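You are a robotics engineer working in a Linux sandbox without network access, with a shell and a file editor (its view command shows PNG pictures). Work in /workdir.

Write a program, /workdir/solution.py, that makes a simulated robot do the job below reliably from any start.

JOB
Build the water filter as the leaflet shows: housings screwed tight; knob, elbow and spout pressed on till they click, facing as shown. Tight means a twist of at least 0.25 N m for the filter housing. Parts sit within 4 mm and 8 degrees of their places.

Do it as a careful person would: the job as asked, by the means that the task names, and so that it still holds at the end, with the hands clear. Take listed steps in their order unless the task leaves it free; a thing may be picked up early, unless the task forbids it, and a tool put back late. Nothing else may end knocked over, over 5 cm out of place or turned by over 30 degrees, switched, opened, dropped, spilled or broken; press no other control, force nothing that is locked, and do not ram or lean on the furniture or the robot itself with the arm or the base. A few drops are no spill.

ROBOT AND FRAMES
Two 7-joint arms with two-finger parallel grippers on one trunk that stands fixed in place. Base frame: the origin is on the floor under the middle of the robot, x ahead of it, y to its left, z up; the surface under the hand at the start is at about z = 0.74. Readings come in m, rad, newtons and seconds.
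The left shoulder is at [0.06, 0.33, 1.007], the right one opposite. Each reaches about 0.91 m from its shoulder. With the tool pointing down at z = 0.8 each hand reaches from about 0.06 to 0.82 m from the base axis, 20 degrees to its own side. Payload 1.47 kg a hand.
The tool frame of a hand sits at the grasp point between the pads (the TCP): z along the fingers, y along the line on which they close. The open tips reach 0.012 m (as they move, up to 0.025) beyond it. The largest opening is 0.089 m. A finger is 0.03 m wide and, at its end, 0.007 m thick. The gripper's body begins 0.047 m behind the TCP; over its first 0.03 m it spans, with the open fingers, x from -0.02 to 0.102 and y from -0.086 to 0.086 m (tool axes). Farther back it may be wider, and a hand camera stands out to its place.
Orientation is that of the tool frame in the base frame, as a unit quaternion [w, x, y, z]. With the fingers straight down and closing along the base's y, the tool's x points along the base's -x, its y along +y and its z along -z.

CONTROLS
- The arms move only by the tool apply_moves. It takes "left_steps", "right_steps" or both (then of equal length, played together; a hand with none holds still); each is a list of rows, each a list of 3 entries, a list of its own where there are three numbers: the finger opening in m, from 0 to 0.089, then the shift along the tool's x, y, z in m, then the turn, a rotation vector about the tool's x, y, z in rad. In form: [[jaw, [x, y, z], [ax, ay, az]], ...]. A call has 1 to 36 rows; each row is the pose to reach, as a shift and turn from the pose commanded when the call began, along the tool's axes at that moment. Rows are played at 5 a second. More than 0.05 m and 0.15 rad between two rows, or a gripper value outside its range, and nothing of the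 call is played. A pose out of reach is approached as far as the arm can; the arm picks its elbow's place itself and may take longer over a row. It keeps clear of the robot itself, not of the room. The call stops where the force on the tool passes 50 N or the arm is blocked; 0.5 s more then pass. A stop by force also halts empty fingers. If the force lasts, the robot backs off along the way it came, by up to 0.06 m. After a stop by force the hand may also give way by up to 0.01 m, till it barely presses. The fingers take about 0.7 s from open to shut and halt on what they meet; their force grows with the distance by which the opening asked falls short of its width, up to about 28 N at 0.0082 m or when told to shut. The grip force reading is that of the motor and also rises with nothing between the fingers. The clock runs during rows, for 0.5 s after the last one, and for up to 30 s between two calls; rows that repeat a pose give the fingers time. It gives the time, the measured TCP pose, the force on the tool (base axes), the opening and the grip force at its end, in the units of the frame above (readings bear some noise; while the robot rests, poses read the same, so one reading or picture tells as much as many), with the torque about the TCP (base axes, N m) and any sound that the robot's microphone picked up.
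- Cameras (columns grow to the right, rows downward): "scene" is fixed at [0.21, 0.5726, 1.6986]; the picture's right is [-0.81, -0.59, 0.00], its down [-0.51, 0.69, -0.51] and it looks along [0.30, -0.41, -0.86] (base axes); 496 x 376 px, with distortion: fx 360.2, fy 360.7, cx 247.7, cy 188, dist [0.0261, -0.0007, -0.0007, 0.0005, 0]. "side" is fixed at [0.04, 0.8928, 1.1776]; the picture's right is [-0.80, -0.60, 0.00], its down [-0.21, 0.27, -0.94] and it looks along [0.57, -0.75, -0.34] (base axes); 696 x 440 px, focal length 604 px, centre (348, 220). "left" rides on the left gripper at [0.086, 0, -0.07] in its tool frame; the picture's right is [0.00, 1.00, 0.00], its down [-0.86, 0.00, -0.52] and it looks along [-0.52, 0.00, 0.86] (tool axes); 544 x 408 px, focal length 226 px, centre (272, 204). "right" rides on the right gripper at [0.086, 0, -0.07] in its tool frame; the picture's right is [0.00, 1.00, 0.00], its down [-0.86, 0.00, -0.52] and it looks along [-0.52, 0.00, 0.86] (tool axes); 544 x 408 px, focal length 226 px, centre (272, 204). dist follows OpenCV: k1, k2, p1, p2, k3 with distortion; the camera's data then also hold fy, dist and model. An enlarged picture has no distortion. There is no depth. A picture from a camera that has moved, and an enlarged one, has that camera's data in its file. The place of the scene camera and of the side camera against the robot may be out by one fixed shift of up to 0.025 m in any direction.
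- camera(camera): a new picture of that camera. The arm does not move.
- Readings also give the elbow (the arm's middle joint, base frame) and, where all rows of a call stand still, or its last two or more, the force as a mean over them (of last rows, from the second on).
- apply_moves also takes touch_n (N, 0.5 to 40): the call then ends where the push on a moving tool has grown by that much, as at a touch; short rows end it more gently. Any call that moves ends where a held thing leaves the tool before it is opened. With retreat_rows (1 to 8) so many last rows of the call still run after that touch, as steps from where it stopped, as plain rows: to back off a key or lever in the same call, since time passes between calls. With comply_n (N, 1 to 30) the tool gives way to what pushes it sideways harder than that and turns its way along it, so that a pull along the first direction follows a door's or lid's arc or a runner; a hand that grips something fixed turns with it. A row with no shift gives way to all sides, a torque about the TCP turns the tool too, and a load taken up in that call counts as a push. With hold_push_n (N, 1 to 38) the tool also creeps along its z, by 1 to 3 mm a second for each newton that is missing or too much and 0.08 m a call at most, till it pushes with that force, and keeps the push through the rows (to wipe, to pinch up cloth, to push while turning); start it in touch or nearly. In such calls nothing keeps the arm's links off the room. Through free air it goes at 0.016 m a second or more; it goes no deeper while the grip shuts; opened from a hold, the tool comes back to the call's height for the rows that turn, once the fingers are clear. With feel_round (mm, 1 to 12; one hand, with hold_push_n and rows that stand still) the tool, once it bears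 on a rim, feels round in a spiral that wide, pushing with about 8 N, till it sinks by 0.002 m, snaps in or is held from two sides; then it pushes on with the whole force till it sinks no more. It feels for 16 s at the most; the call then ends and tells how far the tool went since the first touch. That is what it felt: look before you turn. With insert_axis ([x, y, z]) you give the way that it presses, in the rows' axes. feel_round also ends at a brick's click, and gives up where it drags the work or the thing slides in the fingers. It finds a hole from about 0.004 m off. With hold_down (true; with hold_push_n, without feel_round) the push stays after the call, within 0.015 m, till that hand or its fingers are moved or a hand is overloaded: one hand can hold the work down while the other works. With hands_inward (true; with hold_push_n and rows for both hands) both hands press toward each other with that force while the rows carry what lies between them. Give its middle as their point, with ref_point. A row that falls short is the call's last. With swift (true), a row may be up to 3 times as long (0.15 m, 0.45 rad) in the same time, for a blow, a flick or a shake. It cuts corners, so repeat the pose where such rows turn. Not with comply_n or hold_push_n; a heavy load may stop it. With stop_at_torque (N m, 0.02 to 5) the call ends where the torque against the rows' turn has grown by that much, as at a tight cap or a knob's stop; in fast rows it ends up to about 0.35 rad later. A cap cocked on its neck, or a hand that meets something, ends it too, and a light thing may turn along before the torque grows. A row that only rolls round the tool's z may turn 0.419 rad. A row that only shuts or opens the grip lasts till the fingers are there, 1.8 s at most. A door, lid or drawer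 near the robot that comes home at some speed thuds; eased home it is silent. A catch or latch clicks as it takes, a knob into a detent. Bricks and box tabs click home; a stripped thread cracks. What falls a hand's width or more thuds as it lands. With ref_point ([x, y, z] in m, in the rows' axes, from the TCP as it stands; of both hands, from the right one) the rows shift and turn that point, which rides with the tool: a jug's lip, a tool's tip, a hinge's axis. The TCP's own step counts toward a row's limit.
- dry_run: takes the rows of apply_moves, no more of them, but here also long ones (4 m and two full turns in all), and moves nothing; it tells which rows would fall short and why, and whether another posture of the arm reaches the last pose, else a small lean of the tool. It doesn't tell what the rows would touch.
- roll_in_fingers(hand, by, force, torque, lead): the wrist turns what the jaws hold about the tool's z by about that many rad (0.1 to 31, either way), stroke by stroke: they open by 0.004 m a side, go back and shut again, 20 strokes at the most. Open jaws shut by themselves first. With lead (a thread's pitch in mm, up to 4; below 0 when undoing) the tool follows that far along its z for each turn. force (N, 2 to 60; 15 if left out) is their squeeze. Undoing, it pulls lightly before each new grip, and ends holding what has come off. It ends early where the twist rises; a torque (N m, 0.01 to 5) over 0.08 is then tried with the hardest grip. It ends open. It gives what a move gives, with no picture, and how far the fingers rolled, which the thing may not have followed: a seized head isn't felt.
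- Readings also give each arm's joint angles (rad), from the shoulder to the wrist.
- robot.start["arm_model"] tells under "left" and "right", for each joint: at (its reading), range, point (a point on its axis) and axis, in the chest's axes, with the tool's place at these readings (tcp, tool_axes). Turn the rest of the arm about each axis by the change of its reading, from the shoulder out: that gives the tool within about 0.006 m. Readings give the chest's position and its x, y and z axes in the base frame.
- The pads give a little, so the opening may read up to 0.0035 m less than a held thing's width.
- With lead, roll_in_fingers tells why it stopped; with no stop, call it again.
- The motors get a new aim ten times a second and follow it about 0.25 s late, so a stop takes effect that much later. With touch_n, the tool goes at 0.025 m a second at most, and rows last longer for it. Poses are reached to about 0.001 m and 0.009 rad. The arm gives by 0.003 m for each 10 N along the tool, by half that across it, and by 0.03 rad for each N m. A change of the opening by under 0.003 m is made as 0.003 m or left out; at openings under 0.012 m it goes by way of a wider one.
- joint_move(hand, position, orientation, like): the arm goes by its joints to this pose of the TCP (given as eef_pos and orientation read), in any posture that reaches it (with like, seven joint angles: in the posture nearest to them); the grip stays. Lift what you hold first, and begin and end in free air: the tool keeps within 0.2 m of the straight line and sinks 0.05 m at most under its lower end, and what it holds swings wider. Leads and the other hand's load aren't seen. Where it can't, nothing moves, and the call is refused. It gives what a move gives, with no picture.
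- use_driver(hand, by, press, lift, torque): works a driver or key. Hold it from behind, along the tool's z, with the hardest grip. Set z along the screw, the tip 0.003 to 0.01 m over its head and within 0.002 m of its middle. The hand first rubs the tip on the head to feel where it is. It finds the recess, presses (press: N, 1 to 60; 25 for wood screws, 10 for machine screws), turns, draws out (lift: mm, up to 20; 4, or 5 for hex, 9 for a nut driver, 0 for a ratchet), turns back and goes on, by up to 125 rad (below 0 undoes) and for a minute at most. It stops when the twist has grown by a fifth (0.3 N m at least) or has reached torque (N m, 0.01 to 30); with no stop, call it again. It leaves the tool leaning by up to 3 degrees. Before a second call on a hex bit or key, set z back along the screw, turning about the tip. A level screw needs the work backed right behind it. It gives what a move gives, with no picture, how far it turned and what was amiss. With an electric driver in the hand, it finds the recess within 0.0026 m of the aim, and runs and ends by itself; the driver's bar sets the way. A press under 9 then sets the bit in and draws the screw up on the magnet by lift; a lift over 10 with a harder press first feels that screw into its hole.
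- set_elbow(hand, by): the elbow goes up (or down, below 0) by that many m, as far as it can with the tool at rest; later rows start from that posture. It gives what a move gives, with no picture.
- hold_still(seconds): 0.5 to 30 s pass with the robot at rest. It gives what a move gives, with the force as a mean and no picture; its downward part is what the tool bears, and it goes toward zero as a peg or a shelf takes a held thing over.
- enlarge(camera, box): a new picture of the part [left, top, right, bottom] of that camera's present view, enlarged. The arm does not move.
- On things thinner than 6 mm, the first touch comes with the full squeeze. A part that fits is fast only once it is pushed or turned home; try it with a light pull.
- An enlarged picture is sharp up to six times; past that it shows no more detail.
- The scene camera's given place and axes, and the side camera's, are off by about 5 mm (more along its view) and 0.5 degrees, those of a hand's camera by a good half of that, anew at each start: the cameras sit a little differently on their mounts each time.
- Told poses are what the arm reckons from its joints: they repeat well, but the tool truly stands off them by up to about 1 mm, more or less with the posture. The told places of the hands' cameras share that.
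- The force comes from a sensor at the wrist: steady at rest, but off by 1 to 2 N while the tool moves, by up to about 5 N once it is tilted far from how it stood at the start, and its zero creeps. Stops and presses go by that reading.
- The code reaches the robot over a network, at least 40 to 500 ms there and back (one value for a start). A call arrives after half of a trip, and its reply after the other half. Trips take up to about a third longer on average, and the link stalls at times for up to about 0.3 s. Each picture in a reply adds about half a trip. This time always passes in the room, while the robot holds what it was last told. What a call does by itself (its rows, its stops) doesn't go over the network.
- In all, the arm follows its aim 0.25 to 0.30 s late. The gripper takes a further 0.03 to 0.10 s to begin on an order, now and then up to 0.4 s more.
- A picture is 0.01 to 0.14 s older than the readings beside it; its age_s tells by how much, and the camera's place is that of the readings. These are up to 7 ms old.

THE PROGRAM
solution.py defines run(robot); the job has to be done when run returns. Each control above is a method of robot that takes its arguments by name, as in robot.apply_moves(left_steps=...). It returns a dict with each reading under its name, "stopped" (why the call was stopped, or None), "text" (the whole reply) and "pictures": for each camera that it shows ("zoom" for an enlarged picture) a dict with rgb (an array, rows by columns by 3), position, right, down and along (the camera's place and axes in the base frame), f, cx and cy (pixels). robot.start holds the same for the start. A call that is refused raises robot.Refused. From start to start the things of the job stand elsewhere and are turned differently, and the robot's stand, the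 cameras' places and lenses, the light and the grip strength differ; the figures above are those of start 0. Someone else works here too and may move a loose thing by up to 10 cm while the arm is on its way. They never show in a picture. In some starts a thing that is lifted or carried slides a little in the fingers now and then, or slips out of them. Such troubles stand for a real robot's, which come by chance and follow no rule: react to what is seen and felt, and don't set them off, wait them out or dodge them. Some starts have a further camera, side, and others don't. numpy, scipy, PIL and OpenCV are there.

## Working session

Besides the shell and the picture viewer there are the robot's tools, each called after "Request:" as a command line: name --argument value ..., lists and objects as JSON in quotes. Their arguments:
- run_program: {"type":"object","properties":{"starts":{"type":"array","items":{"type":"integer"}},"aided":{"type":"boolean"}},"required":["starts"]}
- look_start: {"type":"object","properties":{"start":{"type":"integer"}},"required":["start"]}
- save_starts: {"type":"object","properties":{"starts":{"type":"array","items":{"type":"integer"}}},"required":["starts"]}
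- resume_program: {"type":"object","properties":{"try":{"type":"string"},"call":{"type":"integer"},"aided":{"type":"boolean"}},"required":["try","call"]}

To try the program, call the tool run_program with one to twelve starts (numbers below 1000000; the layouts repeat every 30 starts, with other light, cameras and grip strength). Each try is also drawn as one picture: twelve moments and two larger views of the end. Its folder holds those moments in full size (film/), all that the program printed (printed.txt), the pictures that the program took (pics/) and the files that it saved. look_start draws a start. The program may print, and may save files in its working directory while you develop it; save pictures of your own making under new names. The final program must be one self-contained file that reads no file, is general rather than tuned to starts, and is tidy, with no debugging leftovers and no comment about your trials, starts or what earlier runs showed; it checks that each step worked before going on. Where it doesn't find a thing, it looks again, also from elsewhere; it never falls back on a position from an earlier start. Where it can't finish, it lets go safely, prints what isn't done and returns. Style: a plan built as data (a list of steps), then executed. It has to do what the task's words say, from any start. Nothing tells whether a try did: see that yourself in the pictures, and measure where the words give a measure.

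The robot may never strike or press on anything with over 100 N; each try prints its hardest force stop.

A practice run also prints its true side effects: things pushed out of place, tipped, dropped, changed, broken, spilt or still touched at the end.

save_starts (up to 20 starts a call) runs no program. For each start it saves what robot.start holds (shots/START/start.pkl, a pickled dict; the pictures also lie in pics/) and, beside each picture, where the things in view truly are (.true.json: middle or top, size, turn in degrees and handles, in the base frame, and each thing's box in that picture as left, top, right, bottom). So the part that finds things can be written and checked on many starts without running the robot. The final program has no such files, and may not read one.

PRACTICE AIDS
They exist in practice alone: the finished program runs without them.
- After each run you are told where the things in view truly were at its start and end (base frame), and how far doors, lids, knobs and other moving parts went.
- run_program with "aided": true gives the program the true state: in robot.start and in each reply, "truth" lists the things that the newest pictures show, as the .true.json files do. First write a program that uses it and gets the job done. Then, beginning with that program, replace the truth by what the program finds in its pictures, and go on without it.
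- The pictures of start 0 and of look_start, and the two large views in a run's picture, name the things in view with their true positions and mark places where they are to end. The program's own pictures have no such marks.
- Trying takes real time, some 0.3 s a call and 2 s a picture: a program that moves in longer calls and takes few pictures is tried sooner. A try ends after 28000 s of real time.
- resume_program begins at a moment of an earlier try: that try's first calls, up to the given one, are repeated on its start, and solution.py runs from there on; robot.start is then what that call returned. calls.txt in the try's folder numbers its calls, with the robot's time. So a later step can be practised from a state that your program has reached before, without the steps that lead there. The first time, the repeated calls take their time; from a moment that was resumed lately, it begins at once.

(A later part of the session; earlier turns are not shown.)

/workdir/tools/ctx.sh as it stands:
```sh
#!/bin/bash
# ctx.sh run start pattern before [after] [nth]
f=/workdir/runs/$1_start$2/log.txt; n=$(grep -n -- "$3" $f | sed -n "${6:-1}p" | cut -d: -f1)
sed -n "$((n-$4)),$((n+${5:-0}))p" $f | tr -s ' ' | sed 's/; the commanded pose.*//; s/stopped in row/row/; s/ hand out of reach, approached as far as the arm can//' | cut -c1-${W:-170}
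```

Request:
run_program --starts '[33,34,35,36,37,38,39,60,46,43,73,76]' --aided true

```text
start 33: the program ran to its end; ended at 1519 s after 754 calls; force stops 0; side effects: none; picture: runs/022_start33/film.png
truly, at the start (base frame, m): sealing ring middle [0.709, 0.132, 0.762], turned -88.0 degrees; white cartridge middle [0.538, 0.283, 0.777], turned 51.0 degrees; end plug middle [0.59, 0.4, 0.749], turned 114.0 degrees; sealing ring middle [0.712, 0.047, 0.762], turned -88.0 degrees; black cartridge middle [0.839, 0.448, 0.777], turned 147.0 degrees; end plug middle [0.477, 0.38, 0.749], turned -17.0 degrees; sealing ring middle [0.714, -0.038, 0.762], turned -88.0 degrees; blue cartridge middle [0.426, 0.031, 0.777], turned 86.0 degrees; end plug middle [0.548, 0.495, 0.749], turned -10.0 degrees; drip cup middle [0.699, 0.261, 0.75], turned 117.0 degrees; drip grate middle [0.703, 0.43, 0.747], turned -165.0 degrees; filter housing middle [0.463, -0.312, 0.767], turned 2.0 degrees; filter housing middle [0.461, -0.22, 0.767], turned -14.0 degrees; filter housing middle [0.624, -0.438, 0.767], turned 58.0 degrees; tap knob middle [0.335, -0.007, 0.749], turned 137.0 degrees; inlet elbow middle [0.692, -0.421, 0.748], turned 47.0 degrees
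truly, at the end (base frame, m): sealing ring middle [0.59, 0.171, 0.774], turned 146.0 degrees; white cartridge middle [0.59, 0.17, 0.809], turned 50.0 degrees; end plug middle [0.589, 0.0, 0.847], turned -35.0 degrees; sealing ring middle [0.59, 0.086, 0.774], turned -45.0 degrees; black cartridge middle [0.589, 0.085, 0.809], turned 163.0 degrees; end plug middle [0.589, 0.086, 0.847], turned -77.0 degrees; sealing ring middle [0.589, 0.0, 0.774], turned -77.0 degrees; blue cartridge middle [0.589, 0.0, 0.809], turned 101.0 degrees; end plug middle [0.589, 0.17, 0.847], turned -40.0 degrees; drip cup middle [0.528, -0.079, 0.782], turned 73.0 degrees; drip grate middle [0.528, -0.079, 0.793], turned 150.0 degrees; filter housing middle [0.589, 0.001, 0.825], turned 110.0 degrees; filter housing middle [0.59, 0.086, 0.825], turned -133.0 degrees; filter housing middle [0.59, 0.171, 0.825], turned -125.0 degrees; tap knob middle [0.518, 0.001, 0.786], turned -118.0 degrees; inlet elbow middle [0.519, 0.196, 0.795], turned -88.0 degrees
/workdir/runs/022_start33
plug into the white cart: the end plug slipped out of the fingers
plug into the blue cartr: the end plug is not where it was
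plug into the blue cartr: the end plug lies another way than it seemed
elbow pressed into the i: the inlet elbow slipped out of the fingers
The water filter is built.

start 34: the program ran to its end; ended at 1905 s after 792 calls; force stops 0; side effects: none; picture: runs/022_start34/film.png
truly, at the start (base frame, m): sealing ring middle [0.7, 0.034, 0.762], turned -90.0 degrees; white cartridge middle [0.773, 0.45, 0.777], turned -1.0 degrees; end plug middle [0.686, 0.26, 0.749], turned -145.0 degrees; sealing ring middle [0.7, -0.051, 0.762], turned -90.0 degrees; black cartridge middle [0.398, 0.341, 0.777], turned -147.0 degrees; end plug middle [0.644, 0.474, 0.749], turned 92.0 degrees; sealing ring middle [0.701, -0.136, 0.762], turned -90.0 degrees; blue cartridge middle [0.429, 0.071, 0.777], turned -6.0 degrees; end plug middle [0.745, 0.127, 0.749], turned 38.0 degrees; drip cup middle [0.623, 0.329, 0.75], turned -10.0 degrees; drip grate middle [0.345, 0.09, 0.747], turned 135.0 degrees; filter housing middle [0.388, -0.232, 0.767], turned -114.0 degrees; filter housing middle [0.39, -0.061, 0.767], turned -67.0 degrees; filter housing middle [0.367, -0.401, 0.767], turned 142.0 degrees; tap knob middle [0.735, -0.217, 0.749], turned -75.0 degrees; inlet elbow middle [0.592, -0.285, 0.76], turned -168.0 degrees
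truly, at the end (base frame, m): sealing ring middle [0.589, -0.05, 0.774], turned -44.0 degrees; white cartridge middle [0.589, 0.12, 0.809], turned 14.0 degrees; end plug middle [0.589, 0.12, 0.847], turned -160.0 degrees; sealing ring middle [0.591, 0.034, 0.774], turned -31.0 degrees; black cartridge middle [0.589, 0.034, 0.809], turned -178.0 degrees; end plug middle [0.589, -0.05, 0.847], turned 33.0 degrees; sealing ring middle [0.589, 0.119, 0.774], turned -137.0 degrees; blue cartridge middle [0.589, -0.05, 0.809], turned -21.0 degrees; end plug middle [0.589, 0.034, 0.847], turned 53.0 degrees; drip cup middle [0.528, -0.13, 0.782], turned -55.0 degrees; drip grate middle [0.527, -0.131, 0.793], turned 135.0 degrees; filter housing middle [0.589, -0.05, 0.825], turned -102.0 degrees; filter housing middle [0.59, 0.12, 0.825], turned -141.0 degrees; filter housing middle [0.59, 0.035, 0.825], turned -80.0 degrees; tap knob middle [0.518, -0.05, 0.786], turned -165.0 degrees; inlet elbow middle [0.519, 0.145, 0.795], turned -91.0 degrees
/workdir/runs/022_start34
housing screwed onto the: the filter housing is not where it was
housing screwed onto the: the filter housing is not where it was
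housing screwed onto the: the filter housing was not found
housing screwed onto the: the filter housing is not where it was
housing screwed onto the: the filter housing was not found
The water filter is built.

start 35: the program ran to its end; ended at 1631 s after 751 calls; force stops 0; side effects: none; picture: runs/022_start35/film.png
truly, at the start (base frame, m): sealing ring middle [0.702, 0.243, 0.762], turned -88.0 degrees; white cartridge middle [0.583, 0.525, 0.777], turned -120.0 degrees; end plug middle [0.62, 0.354, 0.749], turned -96.0 degrees; sealing ring middle [0.705, 0.158, 0.762], turned -88.0 degrees; black cartridge middle [0.556, 0.383, 0.777], turned -89.0 degrees; end plug middle [0.517, 0.45, 0.749], turned 178.0 degrees; sealing ring middle [0.709, 0.073, 0.762], turned -88.0 degrees; blue cartridge middle [0.819, 0.44, 0.777], turned -66.0 degrees; end plug middle [0.413, 0.238, 0.749], turned 82.0 degrees; drip cup middle [0.702, 0.403, 0.75], turned 106.0 degrees; drip grate middle [0.467, 0.371, 0.747], turned -21.0 degrees; filter housing middle [0.548, -0.166, 0.767], turned -30.0 degrees; filter housing middle [0.335, -0.146, 0.767], turned -48.0 degrees; filter housing middle [0.531, -0.331, 0.767], turned 148.0 degrees; tap knob middle [0.815, -0.172, 0.749], turned 48.0 degrees; inlet elbow middle [0.412, -0.325, 0.748], turned 47.0 degrees
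truly, at the end (base frame, m): sealing ring middle [0.588, 0.221, 0.774], turned 0.0 degrees; white cartridge middle [0.589, 0.221, 0.809], turned -150.0 degrees; end plug middle [0.589, 0.22, 0.847], turned -110.0 degrees; sealing ring middle [0.59, 0.135, 0.774], turned -179.0 degrees; black cartridge middle [0.59, 0.136, 0.809], turned -103.0 degrees; end plug middle [0.59, 0.051, 0.847], turned 133.0 degrees; sealing ring middle [0.589, 0.051, 0.774], turned -27.0 degrees; blue cartridge middle [0.59, 0.051, 0.809], turned -50.0 degrees; end plug middle [0.59, 0.136, 0.847], turned 83.0 degrees; drip cup middle [0.53, -0.029, 0.782], turned 62.0 degrees; drip grate middle [0.53, -0.029, 0.793], turned -66.0 degrees; filter housing middle [0.59, 0.051, 0.825], turned -144.0 degrees; filter housing middle [0.589, 0.221, 0.825], turned -129.0 degrees; filter housing middle [0.59, 0.136, 0.825], turned -124.0 degrees; tap knob middle [0.519, 0.05, 0.786], turned 94.0 degrees; inlet elbow middle [0.518, 0.246, 0.795], turned -90.0 degrees
/workdir/runs/022_start35
housing screwed onto the: the right hand cannot reach its place
The water filter is built.

start 36: the program ran to its end; ended at 1701 s after 680 calls; force stops 0; side effects: none; picture: runs/022_start36/film.png
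truly, at the start (base frame, m): sealing ring middle [0.721, 0.033, 0.762], turned -94.0 degrees; white cartridge middle [0.774, 0.197, 0.777], turned 152.0 degrees; end plug middle [0.387, 0.382, 0.749], turned -176.0 degrees; sealing ring middle [0.715, -0.052, 0.762], turned -94.0 degrees; black cartridge middle [0.636, 0.197, 0.777], turned -84.0 degrees; end plug middle [0.426, 0.089, 0.749], turned -163.0 degrees; sealing ring middle [0.709, -0.137, 0.762], turned -94.0 degrees; blue cartridge middle [0.56, 0.28, 0.777], turned 83.0 degrees; end plug middle [0.524, 0.22, 0.749], turned -64.0 degrees; drip cup middle [0.66, 0.317, 0.75], turned 152.0 degrees; drip grate middle [0.416, 0.252, 0.747], turned 106.0 degrees; filter housing middle [0.708, -0.496, 0.767], turned -98.0 degrees; filter housing middle [0.43, -0.032, 0.767], turned 10.0 degrees; filter housing middle [0.493, -0.357, 0.767], turned 110.0 degrees; tap knob middle [0.766, -0.363, 0.749], turned 14.0 degrees; inlet elbow middle [0.453, -0.269, 0.748], turned 85.0 degrees
truly, at the end (base frame, m): sealing ring middle [0.589, -0.099, 0.774], turned -93.0 degrees; white cartridge middle [0.589, 0.069, 0.809], turned -164.0 degrees; end plug middle [0.589, -0.1, 0.847], turned -101.0 degrees; sealing ring middle [0.59, -0.015, 0.774], turned -75.0 degrees; black cartridge middle [0.589, -0.015, 0.809], turned -98.0 degrees; end plug middle [0.589, -0.015, 0.847], turned -165.0 degrees; sealing ring middle [0.589, 0.07, 0.774], turned -132.0 degrees; blue cartridge middle [0.589, -0.1, 0.809], turned -37.0 degrees; end plug middle [0.589, 0.069, 0.847], turned -78.0 degrees; drip cup middle [0.53, -0.181, 0.782], turned 107.0 degrees; drip grate middle [0.53, -0.181, 0.793], turned -149.0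 degrees; filter housing middle [0.589, -0.015, 0.825], turned -81.0 degrees; filter housing middle [0.589, -0.1, 0.825], turned -101.0 degrees; filter housing middle [0.589, 0.07, 0.825], turned -140.0 degrees; tap knob middle [0.518, -0.1, 0.786], turned 0.0 degrees; inlet elbow middle [0.518, 0.095, 0.795], turned -89.0 degrees
/workdir/runs/022_start36
The water filter is built.

start 37: the program ran to its end; ended at 2551 s after 991 calls; force stops 0; side effects: none; picture: runs/022_start37/film.png
truly, at the start (base frame, m): sealing ring middle [0.703, 0.096, 0.762], turned -91.0 degrees; white cartridge middle [0.515, 0.325, 0.777], turned 95.0 degrees; end plug middle [0.714, 0.206, 0.749], turned -9.0 degrees; sealing ring middle [0.701, 0.011, 0.762], turned -91.0 degrees; black cartridge middle [0.544, 0.499, 0.777], turned -115.0 degrees; end plug middle [0.623, 0.497, 0.749], turned 150.0 degrees; sealing ring middle [0.699, -0.074, 0.762], turned -91.0 degrees; blue cartridge middle [0.344, 0.293, 0.777], turned 37.0 degrees; end plug middle [0.548, 0.403, 0.749], turned 125.0 degrees; drip cup middle [0.606, 0.326, 0.75], turned -96.0 degrees; drip grate middle [0.381, 0.162, 0.747], turned 2.0 degrees; filter housing middle [0.313, -0.262, 0.767], turned -127.0 degrees; filter housing middle [0.506, -0.201, 0.767], turned -67.0 degrees; filter housing middle [0.4, -0.442, 0.767], turned 17.0 degrees; tap knob middle [0.817, -0.194, 0.749], turned -128.0 degrees; inlet elbow middle [0.692, -0.201, 0.76], turned 72.0 degrees
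truly, at the end (base frame, m): sealing ring middle [0.59, 0.17, 0.774], turned -136.0 degrees; white cartridge middle [0.589, 0.17, 0.809], turned 78.0 degrees; end plug middle [0.589, 0.17, 0.847], turned -9.0 degrees; sealing ring middle [0.59, 0.001, 0.774], turned -68.0 degrees; black cartridge middle [0.589, 0.085, 0.809], turned -159.0 degrees; end plug middle [0.589, 0.0, 0.847], turned 104.0 degrees; sealing ring middle [0.59, 0.086, 0.774], turned -133.0 degrees; blue cartridge middle [0.589, 0.0, 0.809], turned 67.0 degrees; end plug middle [0.589, 0.085, 0.847], turned 96.0 degrees; drip cup middle [0.528, -0.08, 0.782], turned -140.0 degrees; drip grate middle [0.528, -0.08, 0.793], turned -14.0 degrees; filter housing middle [0.589, 0.085, 0.825], turned 76.0 degrees; filter housing middle [0.589, 0.0, 0.825], turned -142.0 degrees; filter housing middle [0.589, 0.17, 0.825], turned -127.0 degrees; tap knob middle [0.518, 0.0, 0.786], turned 156.0 degrees; inlet elbow middle [0.518, 0.196, 0.795], turned -90.0 degrees
/workdir/runs/022_start37
spout pressed into the o: the spout does not come free
spout pressed into the o: the spout was not found
spout pressed into the o: the spout was not found
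spout pressed into the o: the spout was not found
spout pressed into the o: the spout was not found
spout pressed into the o: the spout was not found
spout pressed into the o: the spout was not found
Not done from this step on: spout pressed into the outlet.

start 38: the program ran to its end; ended at 1619 s after 762 calls; force stops 0; side effects: none; picture: runs/022_start38/film.png
truly, at the start (base frame, m): sealing ring middle [0.723, 0.14, 0.762], turned -91.0 degrees; white cartridge middle [0.596, 0.389, 0.777], turned -75.0 degrees; end plug middle [0.765, 0.432, 0.749], turned 90.0 degrees; sealing ring middle [0.721, 0.055, 0.762], turned -91.0 degrees; black cartridge middle [0.369, 0.389, 0.777], turned -177.0 degrees; end plug middle [0.807, 0.35, 0.749], turned -21.0 degrees; sealing ring middle [0.719, -0.03, 0.762], turned -91.0 degrees; blue cartridge middle [0.386, 0.153, 0.777], turned 14.0 degrees; end plug middle [0.548, 0.459, 0.749], turned -127.0 degrees; drip cup middle [0.701, 0.268, 0.75], turned 94.0 degrees; drip grate middle [0.696, 0.348, 0.747], turned 4.0 degrees; filter housing middle [0.32, -0.264, 0.767], turned 129.0 degrees; filter housing middle [0.476, -0.286, 0.789], turned -77.0 degrees; filter housing middle [0.393, -0.386, 0.767], turned -31.0 degrees; tap knob middle [0.523, -0.181, 0.749], turned -102.0 degrees; inlet elbow middle [0.421, -0.127, 0.748], turned 60.0 degrees
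truly, at the end (base frame, m): sealing ring middle [0.589, 0.17, 0.774], turned 159.0 degrees; white cartridge middle [0.589, 0.17, 0.809], turned -90.0 degrees; end plug middle [0.588, 0.086, 0.847], turned 106.0 degrees; sealing ring middle [0.59, 0.086, 0.774], turned -93.0 degrees; black cartridge middle [0.589, 0.086, 0.809], turned -177.0 degrees; end plug middle [0.589, 0.001, 0.847], turned 6.0 degrees; sealing ring middle [0.59, 0.001, 0.774], turned -73.0 degrees; blue cartridge middle [0.589, 0.001, 0.809], turned -8.0 degrees; end plug middle [0.588, 0.17, 0.847], turned -155.0 degrees; drip cup middle [0.529, -0.08, 0.782], turned 47.0 degrees; drip grate middle [0.528, -0.08, 0.793], turned -42.0 degrees; filter housing middle [0.589, 0.086, 0.825], turned -140.0 degrees; filter housing middle [0.589, 0.171, 0.825], turned -28.0 degrees; filter housing middle [0.589, 0.001, 0.825], turned -148.0 degrees; tap knob middle [0.518, 0.0, 0.786], turned 3.0 degrees; inlet elbow middle [0.518, 0.196, 0.795], turned -90.0 degrees
/workdir/runs/022_start38
blue cartridge into the : the blue cartridge slipped out of the fingers
housing screwed onto the: the filter housing is not where it was
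elbow pressed into the i: the inlet elbow does not come free
The water filter is built.

start 39: the program ran to its end; ended at 1425 s after 627 calls; force stops 0; side effects: none; picture: runs/022_start39/film.png
truly, at the start (base frame, m): sealing ring middle [0.722, 0.273, 0.762], turned -90.0 degrees; white cartridge middle [0.736, 0.498, 0.777], turned 92.0 degrees; end plug middle [0.433, 0.469, 0.749], turned 167.0 degrees; sealing ring middle [0.722, 0.188, 0.762], turned -90.0 degrees; black cartridge middle [0.502, 0.568, 0.777], turned -149.0 degrees; end plug middle [0.517, 0.411, 0.749], turned 72.0 degrees; sealing ring middle [0.722, 0.103, 0.762], turned -90.0 degrees; blue cartridge middle [0.841, 0.48, 0.777], turned 100.0 degrees; end plug middle [0.589, 0.394, 0.749], turned -106.0 degrees; drip cup middle [0.658, 0.47, 0.75], turned -132.0 degrees; drip grate middle [0.626, 0.553, 0.747], turned 89.0 degrees; filter housing middle [0.498, -0.121, 0.767], turned 174.0 degrees; filter housing middle [0.514, -0.294, 0.767], turned 30.0 degrees; filter housing middle [0.804, -0.165, 0.767], turned -110.0 degrees; tap knob middle [0.691, -0.31, 0.749], turned -75.0 degrees; inlet elbow middle [0.53, -0.19, 0.748], turned -86.0 degrees
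truly, at the end (base frame, m): sealing ring middle [0.59, 0.27, 0.774], turned -136.0 degrees; white cartridge middle [0.59, 0.27, 0.809], turned 92.0 degrees; end plug middle [0.59, 0.101, 0.847], turned 122.0 degrees; sealing ring middle [0.59, 0.185, 0.774], turned -29.0 degrees; black cartridge middle [0.589, 0.185, 0.809], turned 165.0 degrees; end plug middle [0.59, 0.185, 0.847], turned 42.0 degrees; sealing ring middle [0.589, 0.101, 0.774], turned -30.0 degrees; blue cartridge middle [0.589, 0.101, 0.809], turned 115.0 degrees; end plug middle [0.59, 0.27, 0.847], turned -166.0 degrees; drip cup middle [0.529, 0.02, 0.782], turned -179.0 degrees; drip grate middle [0.529, 0.02, 0.793], turned 44.0 degrees; filter housing middle [0.59, 0.271, 0.825], turned -124.0 degrees; filter housing middle [0.59, 0.101, 0.825], turned -141.0 degrees; filter housing middle [0.59, 0.186, 0.825], turned -130.0 degrees; tap knob middle [0.519, 0.1, 0.786], turned -45.0 degrees; inlet elbow middle [0.519, 0.296, 0.795], turned -90.0 degrees
/workdir/runs/022_start39
The water filter is built.

start 60: the program ran to its end; ended at 2102 s after 915 calls; force stops 0; side effects: none; picture: runs/022_start60/film.png
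truly, at the start (base frame, m): sealing ring middle [0.717, 0.11, 0.762], turned -94.0 degrees; white cartridge middle [0.474, 0.524, 0.777], turned 176.0 degrees; end plug middle [0.429, 0.315, 0.749], turned 124.0 degrees; sealing ring middle [0.711, 0.025, 0.762], turned -94.0 degrees; black cartridge middle [0.638, 0.265, 0.777], turned -27.0 degrees; end plug middle [0.43, 0.169, 0.749], turned 24.0 degrees; sealing ring middle [0.705, -0.059, 0.762], turned -94.0 degrees; blue cartridge middle [0.56, 0.388, 0.777], turned 143.0 degrees; end plug middle [0.752, 0.371, 0.749], turned -52.0 degrees; drip cup middle [0.831, 0.449, 0.75], turned 58.0 degrees; drip grate middle [0.601, 0.532, 0.747], turned 105.0 degrees; filter housing middle [0.525, -0.185, 0.789], turned -90.0 degrees; filter housing middle [0.351, -0.035, 0.767], turned 85.0 degrees; filter housing middle [0.329, -0.184, 0.767], turned -130.0 degrees; tap knob middle [0.765, -0.244, 0.749], turned 132.0 degrees; inlet elbow middle [0.449, -0.351, 0.748], turned -37.0 degrees
truly, at the end (base frame, m): sealing ring middle [0.59, 0.171, 0.774], turned -138.0 degrees; white cartridge middle [0.589, 0.17, 0.809], turned 133.0 degrees; end plug middle [0.589, 0.086, 0.847], turned 94.0 degrees; sealing ring middle [0.589, 0.001, 0.774], turned -61.0 degrees; black cartridge middle [0.589, 0.086, 0.809], turned -40.0 degrees; end plug middle [0.589, 0.17, 0.847], turned 49.0 degrees; sealing ring middle [0.589, 0.085, 0.774], turned -137.0 degrees; blue cartridge middle [0.59, 0.0, 0.809], turned 114.0 degrees; end plug middle [0.59, 0.0, 0.847], turned -82.0 degrees; drip cup middle [0.828, 0.446, 0.75], turned 60.0 degrees; drip grate middle [0.601, 0.532, 0.747], turned 105.0 degrees; filter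 housing middle [0.59, 0.171, 0.825], turned -87.0 degrees; filter housing middle [0.59, 0.086, 0.825], turned -139.0 degrees; filter housing middle [0.59, 0.001, 0.825], turned -83.0 degrees; tap knob middle [0.519, 0.001, 0.786], turned 45.0 degrees; inlet elbow middle [0.519, 0.196, 0.795], turned -91.0 degrees
/workdir/runs/022_start60
cup into its seat: the drip cup does not go in
cup into its seat: the drip cup does not go in
cup into its seat: the drip cup does not go in
cup into its seat: the drip cup does not go in
cup into its seat: the drip cup does not go in
cup into its seat: the drip cup does not go in
cup into its seat: the drip cup slipped out of the fingers
Not done from this step on: cup into its seat.

start 46: the program ran to its end; ended at 1422 s after 669 calls; force stops 0; side effects: none; picture: runs/022_start46/film.png
truly, at the start (base frame, m): sealing ring middle [0.71, 0.206, 0.762], turned -88.0 degrees; white cartridge middle [0.849, 0.33, 0.777], turned 143.0 degrees; end plug middle [0.428, 0.149, 0.749], turned -166.0 degrees; sealing ring middle [0.713, 0.121, 0.762], turned -88.0 degrees; black cartridge middle [0.466, 0.439, 0.777], turned 30.0 degrees; end plug middle [0.861, 0.218, 0.749], turned 4.0 degrees; sealing ring middle [0.715, 0.036, 0.762], turned -88.0 degrees; blue cartridge middle [0.385, 0.316, 0.777], turned 119.0 degrees; end plug middle [0.776, 0.458, 0.749], turned 100.0 degrees; drip cup middle [0.67, 0.367, 0.75], turned -137.0 degrees; drip grate middle [0.528, 0.297, 0.747], turned -53.0 degrees; filter housing middle [0.388, -0.392, 0.767], turned 72.0 degrees; filter housing middle [0.352, -0.249, 0.767], turned 102.0 degrees; filter housing middle [0.425, -0.129, 0.767], turned 146.0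 degrees; tap knob middle [0.542, -0.207, 0.749], turned 27.0 degrees; inlet elbow middle [0.551, -0.261, 0.748], turned -104.0 degrees
truly, at the end (base frame, m): sealing ring middle [0.59, 0.17, 0.774], turned 170.0 degrees; white cartridge middle [0.589, 0.17, 0.809], turned 173.0 degrees; end plug middle [0.589, 0.17, 0.847], turned -152.0 degrees; sealing ring middle [0.589, 0.086, 0.774], turned 166.0 degrees; black cartridge middle [0.589, 0.085, 0.809], turned -15.0 degrees; end plug middle [0.59, 0.0, 0.847], turned 64.0 degrees; sealing ring middle [0.589, 0.001, 0.774], turned -41.0 degrees; blue cartridge middle [0.59, 0.0, 0.809], turned 113.0 degrees; end plug middle [0.59, 0.085, 0.847], turned 69.0 degrees; drip cup middle [0.528, -0.08, 0.782], turned 177.0 degrees; drip grate middle [0.529, -0.08, 0.793], turned -174.0 degrees; filter housing middle [0.589, 0.0, 0.825], turned -82.0 degrees; filter housing middle [0.589, 0.085, 0.825], turned -153.0 degrees; filter housing middle [0.59, 0.17, 0.825], turned -132.0 degrees; tap knob middle [0.518, 0.001, 0.786], turned 57.0 degrees; inlet elbow middle [0.519, 0.196, 0.795], turned -90.0 degrees
/workdir/runs/022_start46
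The water filter is built.

start 43: the program ran to its end; ended at 1290 s after 587 calls; force stops 0; side effects: none; picture: runs/022_start43/film.png
truly, at the start (base frame, m): sealing ring middle [0.709, 0.22, 0.762], turned -94.0 degrees; white cartridge middle [0.393, 0.157, 0.777], turned -73.0 degrees; end plug middle [0.365, 0.259, 0.749], turned -170.0 degrees; sealing ring middle [0.703, 0.135, 0.762], turned -94.0 degrees; black cartridge middle [0.65, 0.379, 0.777], turned 115.0 degrees; end plug middle [0.425, 0.072, 0.749], turned -12.0 degrees; sealing ring middle [0.697, 0.051, 0.762], turned -94.0 degrees; blue cartridge middle [0.452, 0.397, 0.777], turned -88.0 degrees; end plug middle [0.602, 0.462, 0.749], turned -7.0 degrees; drip cup middle [0.641, 0.58, 0.75], turned 85.0 degrees; drip grate middle [0.386, 0.557, 0.747], turned 86.0 degrees; filter housing middle [0.392, -0.164, 0.767], turned -26.0 degrees; filter housing middle [0.75, -0.339, 0.767], turned -152.0 degrees; filter housing middle [0.359, -0.284, 0.767], turned 30.0 degrees; tap knob middle [0.423, -0.008, 0.749], turned -127.0 degrees; inlet elbow middle [0.578, -0.103, 0.748], turned -82.0 degrees
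truly, at the end (base frame, m): sealing ring middle [0.59, 0.219, 0.774], turned -15.0 degrees; white cartridge middle [0.59, 0.219, 0.809], turned -59.0 degrees; end plug middle [0.588, 0.05, 0.847], turned 143.0 degrees; sealing ring middle [0.589, 0.134, 0.774], turned -164.0 degrees; black cartridge middle [0.589, 0.134, 0.809], turned 100.0 degrees; end plug middle [0.59, 0.219, 0.847], turned 2.0 degrees; sealing ring middle [0.588, 0.05, 0.774], turned -119.0 degrees; blue cartridge middle [0.589, 0.05, 0.809], turned -134.0 degrees; end plug middle [0.589, 0.134, 0.847], turned -37.0 degrees; drip cup middle [0.641, 0.58, 0.75], turned 85.0 degrees; drip grate middle [0.386, 0.557, 0.747], turned 86.0 degrees; filter housing middle [0.589, 0.135, 0.825], turned -127.0 degrees; filter housing middle [0.59, 0.22, 0.825], turned -130.0 degrees; filter housing middle [0.588, 0.05, 0.832], turned 29.0 degrees; tap knob middle [0.423, -0.008, 0.749], turned -127.0 degrees; inlet elbow middle [0.578, -0.103, 0.748], turned -82.0 degrees
/workdir/runs/022_start43
housing screwed onto the: the filter housing did not take its thread
housing screwed onto the: the filter housing does not come free
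housing screwed onto the: the filter housing does not come free
housing screwed onto the: the filter housing does not come free
housing screwed onto the: the filter housing does not come free
housing screwed onto the: the filter housing does not come free
housing screwed onto the: the filter housing does not come free
Not done from this step on: housing screwed onto the right neck.

start 73: the program ran to its end; ended at 1434 s after 679 calls; force stops 0; side effects: none; picture: runs/022_start73/film.png
truly, at the start (base frame, m): sealing ring middle [0.709, 0.22, 0.762], turned -94.0 degrees; white cartridge middle [0.393, 0.157, 0.777], turned -73.0 degrees; end plug middle [0.365, 0.259, 0.749], turned -170.0 degrees; sealing ring middle [0.703, 0.135, 0.762], turned -94.0 degrees; black cartridge middle [0.65, 0.379, 0.777], turned 115.0 degrees; end plug middle [0.425, 0.072, 0.749], turned -12.0 degrees; sealing ring middle [0.697, 0.051, 0.762], turned -94.0 degrees; blue cartridge middle [0.452, 0.397, 0.777], turned -88.0 degrees; end plug middle [0.602, 0.462, 0.749], turned -7.0 degrees; drip cup middle [0.641, 0.58, 0.75], turned 85.0 degrees; drip grate middle [0.386, 0.557, 0.747], turned 86.0 degrees; filter housing middle [0.392, -0.164, 0.767], turned -26.0 degrees; filter housing middle [0.75, -0.339, 0.767], turned -152.0 degrees; filter housing middle [0.359, -0.284, 0.767], turned 30.0 degrees; tap knob middle [0.423, -0.008, 0.749], turned -127.0 degrees; inlet elbow middle [0.578, -0.103, 0.748], turned -82.0 degrees
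truly, at the end (base frame, m): sealing ring middle [0.59, 0.219, 0.774], turned 3.0 degrees; white cartridge middle [0.59, 0.22, 0.809], turned -58.0 degrees; end plug middle [0.59, 0.051, 0.847], turned 145.0 degrees; sealing ring middle [0.589, 0.135, 0.774], turned 3.0 degrees; black cartridge middle [0.59, 0.135, 0.809], turned 101.0 degrees; end plug middle [0.59, 0.219, 0.847], turned 4.0 degrees; sealing ring middle [0.589, 0.051, 0.774], turned -42.0 degrees; blue cartridge middle [0.59, 0.05, 0.809], turned -136.0 degrees; end plug middle [0.591, 0.135, 0.847], turned -37.0 degrees; drip cup middle [0.529, -0.03, 0.782], turned -62.0 degrees; drip grate middle [0.529, -0.031, 0.793], turned 12.0 degrees; filter housing middle [0.59, 0.135, 0.825], turned -131.0 degrees; filter housing middle [0.59, 0.22, 0.825], turned -124.0 degrees; filter housing middle [0.59, 0.05, 0.825], turned -80.0 degrees; tap knob middle [0.519, 0.05, 0.786], turned 53.0 degrees; inlet elbow middle [0.519, 0.246, 0.795], turned -90.0 degrees
/workdir/runs/022_start73
cup into its seat: the drip cup slipped out of the fingers
The water filter is built.

start 76: the program ran to its end; ended at 1625 s after 746 calls; force stops 0; side effects: none; picture: runs/022_start76/film.png
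truly, at the start (base frame, m): sealing ring middle [0.71, 0.206, 0.762], turned -88.0 degrees; white cartridge middle [0.849, 0.33, 0.777], turned 143.0 degrees; end plug middle [0.428, 0.149, 0.749], turned -166.0 degrees; sealing ring middle [0.713, 0.121, 0.762], turned -88.0 degrees; black cartridge middle [0.466, 0.439, 0.777], turned 30.0 degrees; end plug middle [0.861, 0.218, 0.749], turned 4.0 degrees; sealing ring middle [0.715, 0.036, 0.762], turned -88.0 degrees; blue cartridge middle [0.385, 0.316, 0.777], turned 119.0 degrees; end plug middle [0.776, 0.458, 0.749], turned 100.0 degrees; drip cup middle [0.67, 0.367, 0.75], turned -137.0 degrees; drip grate middle [0.528, 0.297, 0.747], turned -53.0 degrees; filter housing middle [0.388, -0.392, 0.767], turned 72.0 degrees; filter housing middle [0.352, -0.249, 0.767], turned 102.0 degrees; filter housing middle [0.425, -0.129, 0.767], turned 146.0 degrees; tap knob middle [0.542, -0.207, 0.749], turned 27.0 degrees; inlet elbow middle [0.551, -0.261, 0.748], turned -104.0 degrees
truly, at the end (base frame, m): sealing ring middle [0.59, 0.17, 0.774], turned 174.0 degrees; white cartridge middle [0.589, 0.17, 0.809], turned 172.0 degrees; end plug middle [0.589, 0.17, 0.847], turned -151.0 degrees; sealing ring middle [0.589, 0.086, 0.774], turned 179.0 degrees; black cartridge middle [0.589, 0.085, 0.809], turned -15.0 degrees; end plug middle [0.59, 0.0, 0.847], turned -86.0 degrees; sealing ring middle [0.589, 0.001, 0.774], turned -43.0 degrees; blue cartridge middle [0.59, 0.0, 0.809], turned 172.0 degrees; end plug middle [0.589, 0.085, 0.847], turned 69.0 degrees; drip cup middle [0.531, -0.08, 0.782], turned 179.0 degrees; drip grate middle [0.531, -0.081, 0.793], turned -173.0 degrees; filter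 housing middle [0.59, 0.0, 0.825], turned -81.0 degrees; filter housing middle [0.589, 0.085, 0.825], turned -140.0 degrees; filter housing middle [0.589, 0.17, 0.825], turned -125.0 degrees; tap knob middle [0.519, 0.0, 0.786], turned 57.0 degrees; inlet elbow middle [0.518, 0.195, 0.795], turned -91.0 degrees
/workdir/runs/022_start76
blue cartridge into the : the blue cartridge has turned in the fingers
elbow pressed into the i: the inlet elbow slipped out of the fingers
elbow pressed into the i: the inlet elbow slipped out of the fingers
The water filter is built.
```

```bash
cd /workdir; W=170 tools/ctx.sh 022 43 "did not take its thread" 26 40
```

```text
[395 956s] locate v67 filter housing sup 0.60 col 0.48 moved [-0.1 -0.1 0. ] [0. 0. 0.] TRUTH-est [-0.9 0.1 0. ] tilt 0 yaw -76.0
[396 959s] . r [ 0.4148 -0.135 0.8984] w66.1 F [ 0. -0.1 0.2] J3 1.3 J7 1.2 E1.24 
[397 962s] . r [ 0.4147 -0.135 0.832 ] w66.1 F [ 0.1 -0.1 0.5] J3 1.6 J7 1.2 E1.23 
[398 964s] . r [ 0.4151 -0.1351 0.8279] w66.1 F [ 0. -0.5 0.4] J3 1.6 J7 1.2 E1.23 
[399 966s] . r [ 0.4151 -0.1351 0.8281] w51.9 F [-0.3 -0.2 0.4] J3 1.6 J7 1.2 E1.23 
[400 968s] . r [ 0.4144 -0.1354 0.8628] w51.9 F [ 0. -0.1 -0.6] J3 1.5 J7 1.2 E1.23 
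[401 971s] . r [0.5914 0.0506 0.9694] w51.9 F [ 0.2 -0.2 -0.7] J3 2.0 J7 1.6 E1.16 
[402 972s] . r [0.5913 0.0503 0.9694] w51.9 F [ 0.2 -0.2 -0.6] J3 2.0 J7 1.6 E1.16 
[403 972s] locate v68 filter housing HELD sup 0.55 col 0.61 moved [ -0.4 1.6 -12.1] [2.4 0.7 0. ] TRUTH-est [ 0.9 -0.6 -3.8] tilt 1 yaw -76.0
[403 972s] held v68 filter housing True moved [-1.6 -0.3 22.3] [-0.1 -2.6 -0. ] TRUTH-est [ 0.7 -0.8 -3.7] tilt 1 yaw -76.0
[404 974s] . r [0.5904 0.0514 0.9915] w51.9 F [ 0. -0.2 -0.4] J3 2.0 J7 1.6 E1.15 
[405 977s] . r [0.5895 0.0512 0.9717] w51.9 F [ 0.1 -0.4 -0.5] J3 2.0 J7 1.6 E1.15 
[406 985s] . r [0.5904 0.0513 0.9181] w51.9 F [ 0. -0.2 -0.3] J3 2.0 J7 1.6 E1.14 
[407 988s] . r [0.5906 0.0514 0.9031] w51.9 F [ 0.3 -0.1 0.8] J3 2.0 J7 1.6 E1.14 row 13 (right hand): TOUCH
[408 990s] . r [0.5904 0.051 0.9029] w51.9 F [ 0.2 -0.4 0.9] J3 2.0 J7 1.5 E1.14 row 7 (right hand): TOUCH
[409 999s] . r [0.59 0.0511 0.8988] w51.9 F [1.4 0.9 0.9] J3 2.0 J7 1.5 E1.13 row 2 (right hand): it sank and bears again, or is held from two sides; the com the right to
[409 999s] LOWERED filter housing True [-0. -0.3 1.4]
[410 1000s] . r [0.59 0.0511 0.8987] w61.2 F [-0.1 -0.3 0.2] J3 2.0 J7 1.5 E1.13 
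[411 1002s] . r [0.5872 0.0492 0.899 ] w61.2 F [ 0. -0.3 0.3] J3 2.0 J7 1.5 E1.14 
[412 1032s] . r [0.5912 0.0495 0.9055] w0.0 F [-0.4 -0.2 0.4] J3 2.1 J7 -0.4 E1.15 the grip shut on nothing fingers rolled: 4.363
[413 1034s] . r [0.5913 0.0494 0.9055] w0.0 F [-0.1 -0.1 0.1] J3 2.1 J7 -0.4 E1.15 the jaws are shut, and hold nothing fingers rolled: 0.0
[414 1037s] . r [0.5913 0.0494 0.9055] w0.0 F [-0.1 -0.1 0.2] J3 2.1 J7 -0.4 E1.15 the jaws are shut, and hold nothing fingers rolled: 0.0
[415 1039s] . r [0.5913 0.0494 0.9055] w0.0 F [-0.2 -0.1 0.4] J3 2.1 J7 -0.4 E1.15 the jaws are shut, and hold nothing fingers rolled: 0.0
[416 1041s] . r [0.5913 0.0494 0.9055] w0.0 F [-0.2 -0.4 0.2] J3 2.1 J7 -0.4 E1.15 the jaws are shut, and hold nothing fingers rolled: 0.0
[417 1043s] . r [0.5917 0.0494 0.9053] w60.9 F [ 0.1 -0.1 0.3] J3 2.1 J7 -0.4 E1.15 
[418 1046s] . r [0.5918 0.0491 0.9751] w60.9 F [0.1 0. 0.2] J3 2.0 J7 -0.3 E1.16 
[418 1046s] PRINT housing screwed onto the: the filter housing did not take its thread
[419 1051s] . r [ 0.3339 -0.5159 1.0414] w60.9 F [-0.1 -0.3 0.4] J3 0.4 J7 -2.0 E1.28 
[420 1052s] . r [ 0.3339 -0.5166 1.0396] w60.9 F [0.3 0. 0.5] J3 0.0 J7 -1.9 E1.29 
[421 1056s] . l [0.5157 0.1383 0.9813] w88.7 F [0. 0.4 0.4] J3 0.4 J7 -2.0 E1.30 
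[423 1058s] . l [0.6467 0.1174 0.9688] w88.7 F [-0.2 0.2 0.2] J3 0.3 J7 -1.8 E1.21 
[425 1060s] . l [0.6038 0.0461 0.9748] w88.7 F [-0.1 0.4 0.5] J3 0.4 J7 -1.8 E1.23 
[426 1060s] doubtful v71 []
[426 1060s] claim filter ho 0.53 [0.59 0.051 0.825] z1.0 | filter ho 0.52 [0.59 0.051 0.831] z1.0 | filter ho 0.47 [0.589 0.051 0.837] z1.0 | filter ho 0.41 [0.589 0.051 
[427 1068s] . l [0.5126 0.1057 0.9669] w88.7 F [0. 0.3 0.3] J3 0.2 J7 0.6 E1.30 
[428 1070s] . l [0.5121 0.1044 0.9671] w88.7 F [0. 0.2 0.4] J3 0.2 J7 0.6 E1.30 
[429 1070s] locate v72 outline of the base sup 0.79 col 0.00 moved [-0.2 -0.3 0. ] [ 0. 0. -0.4] 
[429 1070s] TAKE [0.59 0.051 0.825] filter housing l c0.0 g0.0 w52 p0 [yaw105 lean0>yaw45 lean0] to [0.591 0.051 0.787]
[430 1073s] . l [0.5903 0.0503 0.9341] w66.1 F [-0.5 0.4 0.3] J3 0.3 J7 -0.7 E1.24 
[431 1074s] . l [0.59 0.0507 0.9336] w66.1 F [0. 0.2 0.3] J3 0.3 J7 -0.7 E1.24 
[432 1074s] locate v73 filter housing sup 0.67 col 0.33 moved [-0.4 1.2 0. ] [0. 0. 0.] TRUTH-est [ 0.3 -1.9 7. ] tilt 0 yaw 29.0
[433 1077s] . l [0.5892 0.0519 0.9339] w66.1 F [-0.1 0.3 0.4] J3 0.3 J7 -0.7 E1.24 
[434 1080s] . l [0.5896 0.052 0.8678] w66.1 F [-0.1 0.2 0.6] J3 0.3 J7 -0.7 E1.23 
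[435 1082s] . l [0.5896 0.052 0.8638] w66.1 F [-0.1 0.3 0.6] J3 0.3 J7 -0.7 E1.23 
[436 1084s] . l [0.5895 0.052 0.864 ] w50.5 F [-0.1 0.3 0.4] J3 0.3 J7 -0.7 E1.23 
[437 1085s] . l [0.5894 0.052 0.864 ] w50.5 F [-0.1 0.2 0.6] J3 0.3 J7 -0.7 E1.23 row 3 (left hand): TOUCH
[438 1086s] . l [0.5894 0.052 0.864 ] w50.5 F [0. 0.1 0.5] J3 0.3 J7 -0.7 E1.23 
[439 1087s] . l [0.5895 0.052 0.864 ] w60.9 F [0. 0.3 0.5] J3 0.3 J7 -0.7 E1.23 
[440 1090s] . l [0.5893 0.051 0.9335] w60.9 F [0.1 0.2 0.2] J3 0.3 J7 -0.7 E1.24 
[440 1090s] PRINT housing screwed onto the: the filter housing does not come free
[441 1092s] . l [0.5172 0.1387 0.9813] w88.7 F [-0.2 0.2 0.1] J3 0.4 J7 -2.0 E1.30 
[443 1094s] . l [0.648 0.118 0.9693] w88.7 F [0.1 0. 1.2] J3 0.4 J7 -1.8 E1.21 
[445 1096s] . l [0.6046 0.0483 0.9745] w88.7 F [0.1 0.3 0.4] J3 0.4 J7 -1.8 E1.23 
[446 1096s] doubtful v76 []
[446 1096s] claim filter ho 0.53 [0.589 0.051 0.825] z1.0 | filter ho 0.52 [0.589 0.051 0.825] z1.0 | filter ho 0.51 [0.589 0.051 0.825] z1.0 | filter ho 0.49 [0.59 0.05 
[447 1106s] . l [0.5128 0.104 0.9676] w88.7 F [0.1 0.4 0.5] J3 0.2 J7 0.6 E1.30 
[448 1107s] . l [0.5128 0.104 0.9677] w88.7 F [0.1 0.4 0.4] J3 0.2 J7 0.6 E1.30 
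[449 1107s] locate v77 outline of the base sup 0.76 col 0.00 moved [-0.1 -0.5 0. ] [ 0. 0. -0.4] 
[449 1107s] TAKE [0.589 0.051 0.825] filter housing l c0.0 g0.0 w52 p0 [yaw105 lean0>yaw45 lean0] to [0.591 0.051 0.787]
[450 1110s] . l [0.5898 0.0506 0.9346] w66.1 F [0.4 0.3 0.2] J3 0.3 J7 -0.7 E1.24 
[451 1111s] . l [0.5894 0.0509 0.9341] w66.1 F [0. 0.3 0.4] J3 0.3 J7 -0.7 E1.24 
[452 1111s] locate v78 filter housing sup 0.55 col 0.35 moved [0.1 0.9 0. ] [0. 0. 0.] TRUTH-est [ 0.5 -1.8 7. ] tilt 0 yaw 30.0
[453 1114s] . l [0.59 0.052 0.9341] w66.1 F [0.1 0.4 0.6] J3 0.3 J7 -0.7 E1.24 
[454 1117s] . l [0.5895 0.0516 0.8683] w66.1 F [0.1 0.2 0.4] J3 0.3 J7 -0.7 E1.23 
[455 1118s] . l [0.5898 0.0515 0.8642] w66.1 F [0.1 0.4 0.5] J3 0.3 J7 -0.7 E1.23 
[456 1120s] . l [0.5897 0.0524 0.8634] w66.1 F [0.1 0.1 0.6] J3 0.3 J7 -0.7 E1.23 
[457 1122s] . l [0.5888 0.0515 0.8644] w66.1 F [0.2 0.2 0.4] J3 0.3 J7 -0.7 E1.23 
```

```bash
cd /workdir; W=170 tools/ctx.sh 022 37 "does not come free" 22 14
```

```text
[623 1618s] . r [ 0.6016 -0.3496 1.0035] w88.7 F [0.7 1.3 1.9] J3 0.2 J7 -1.6 E1.29 
[624 1620s] . r [ 0.6016 -0.3495 1.0034] w88.7 F [0.5 1.3 1.8] J3 0.2 J7 -1.6 E1.29 
[626 1625s] . r [ 0.6467 -0.3637 0.9314] w25.7 F [0.4 1.5 2.2] J3 -0.1 J7 0.9 E1.22 
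[627 1626s] . r [ 0.6487 -0.3634 0.9273] w25.7 F [0.5 1.5 2.1] J3 -0.1 J7 1.0 E1.21 
[628 1627s] . r [ 0.6487 -0.3634 0.9277] w25.7 F [0.5 1.5 2.1] J3 -0.1 J7 1.0 E1.21 
[629 1627s] locate v94 spout sup 0.39 col 0.29 moved [-2.2 -3.4 0. ] [0. 0. 4.6] 
[629 1627s] locate v94 spout sup 0.46 col 0.29 moved [-2.3 -5.4 0. ] [0. 0. 7.7] 
[629 1627s] locate v94 spout sup 0.55 col 0.48 moved [-0.7 -5.1 0. ] [0. 0. 6.7] 
[629 1627s] locate v94 spout sup 0.60 col 0.56 moved [-0.2 -0.2 0. ] [ 0. 0. -1.5] 
[629 1627s] locate v94 spout sup 0.50 col 0.40 moved [-0.4 2. 0. ] [ 0. 0. -5.3] 
[629 1627s] locate v94 spout sup 0.41 col 0.36 moved [ 1.3 -4.3 0. ] [0. 0. 6.1] 
[629 1627s] locate v94 spout sup 0.42 col 0.35 moved [-2.3 2.8 0. ] [ 0. 0. -7.4] 
[629 1627s] SIGHT spout 0.4963899014381364 [ 0.6512 -0.2998 0.768 ] yaw -2.8
[630 1632s] . r [ 0.6482 -0.3648 0.9276] w25.7 F [0.6 1.1 2.1] J3 -0.1 J7 1.0 E1.21 
[631 1637s] . r [ 0.6502 -0.3201 0.8312] w25.7 F [0.2 1.4 2.2] J3 -0.0 J7 0.9 E1.19 
[632 1639s] . r [ 0.6503 -0.3181 0.8279] w25.7 F [0.4 1.2 2.2] J3 -0.0 J7 0.9 E1.19 
[633 1640s] . r [ 0.6502 -0.3184 0.8287] w25.7 F [0.4 1.4 2.3] J3 -0.0 J7 0.9 E1.19 
[634 1642s] . r [ 0.6502 -0.3184 0.8287] w9.5 F [0.6 1.4 2.4] J3 -0.0 J7 0.9 E1.19 
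[635 1645s] . r [ 0.6502 -0.3185 0.8632] w9.5 F [0.4 1.5 0.2] J3 -0.0 J7 0.9 E1.20 
[636 1648s] . r [ 0.65 -0.319 0.8289] w9.5 F [0.9 1.6 2.4] J3 -0.0 J7 0.9 E1.19 
[637 1650s] . r [ 0.6501 -0.319 0.8289] w18.4 F [0.4 1.4 2.4] J3 -0.0 J7 0.9 E1.19 
[638 1653s] . r [ 0.6483 -0.3653 0.9281] w18.4 F [0.4 1.3 1.8] J3 -0.1 J7 1.0 E1.21 
[638 1653s] PRINT spout pressed into the o: the spout does not come free
[639 1658s] . r [ 0.5424 -0.3877 0.9678] w88.7 F [0.2 1.1 2. ] J3 0.1 J7 -1.7 E1.30 
[640 1660s] . r [ 0.522 -0.3918 0.9763] w88.7 F [0.1 1. 1.5] J3 0.1 J7 -2.2 E1.30 
[642 1662s] . r [ 0.6639 -0.3528 0.9713] w88.7 F [0.3 1.2 1.5] J3 0.1 J7 -1.8 E1.22 
[644 1664s] . r [ 0.611 -0.3016 0.9737] w88.7 F [0.6 1.4 2.4] J3 0.2 J7 -1.9 E1.27 
[645 1664s] doubtful v98 []
[645 1664s] claim spout 0.38 [ 0.612 -0.297 0.832] z1.0 LEFT ['spout']
[646 1674s] . r [ 0.4704 -0.0725 1.0606] w88.7 F [0.5 1.1 1.8] J3 0.4 J7 -1.9 E1.30 
[648 1677s] . r [ 0.6444 -0.2201 1.0499] w88.7 F [0.4 1.4 1.5] J3 0.3 J7 -1.8 E1.23 
[650 1680s] . r [ 0.4465 -0.3725 1.0571] w88.7 F [0.1 1.4 1.7] J3 0.1 J7 -2.2 E1.30 
[652 1682s] . r [ 0.6548 -0.5155 1.0553] w88.7 F [0.6 1.7 2.3] J3 0.1 J7 -1.8 E1.22 
[654 1686s] . r [ 0.4785 -0.5694 1.0532] w88.7 F [0.4 1.3 1.8] J3 -0.1 J7 -2.0 E1.30 
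[655 1686s] doubtful v103 []
[655 1686s] claim spout 0.32 [ 0.611 -0.298 0.832] z1.0 | spout 0.31 [ 0.337 -0.623 0.749] z0.0 | spout 0.31 [ 0.44 -0.636 0.749] z0.0 | spout 0.26 [ 0.575 -0.059 0.781] 
[656 1700s] . r [ 0.334 -0.5162 1.041 ] w88.7 F [0.3 1. 1.8] J3 0.1 J7 -1.9 E1.29 
```

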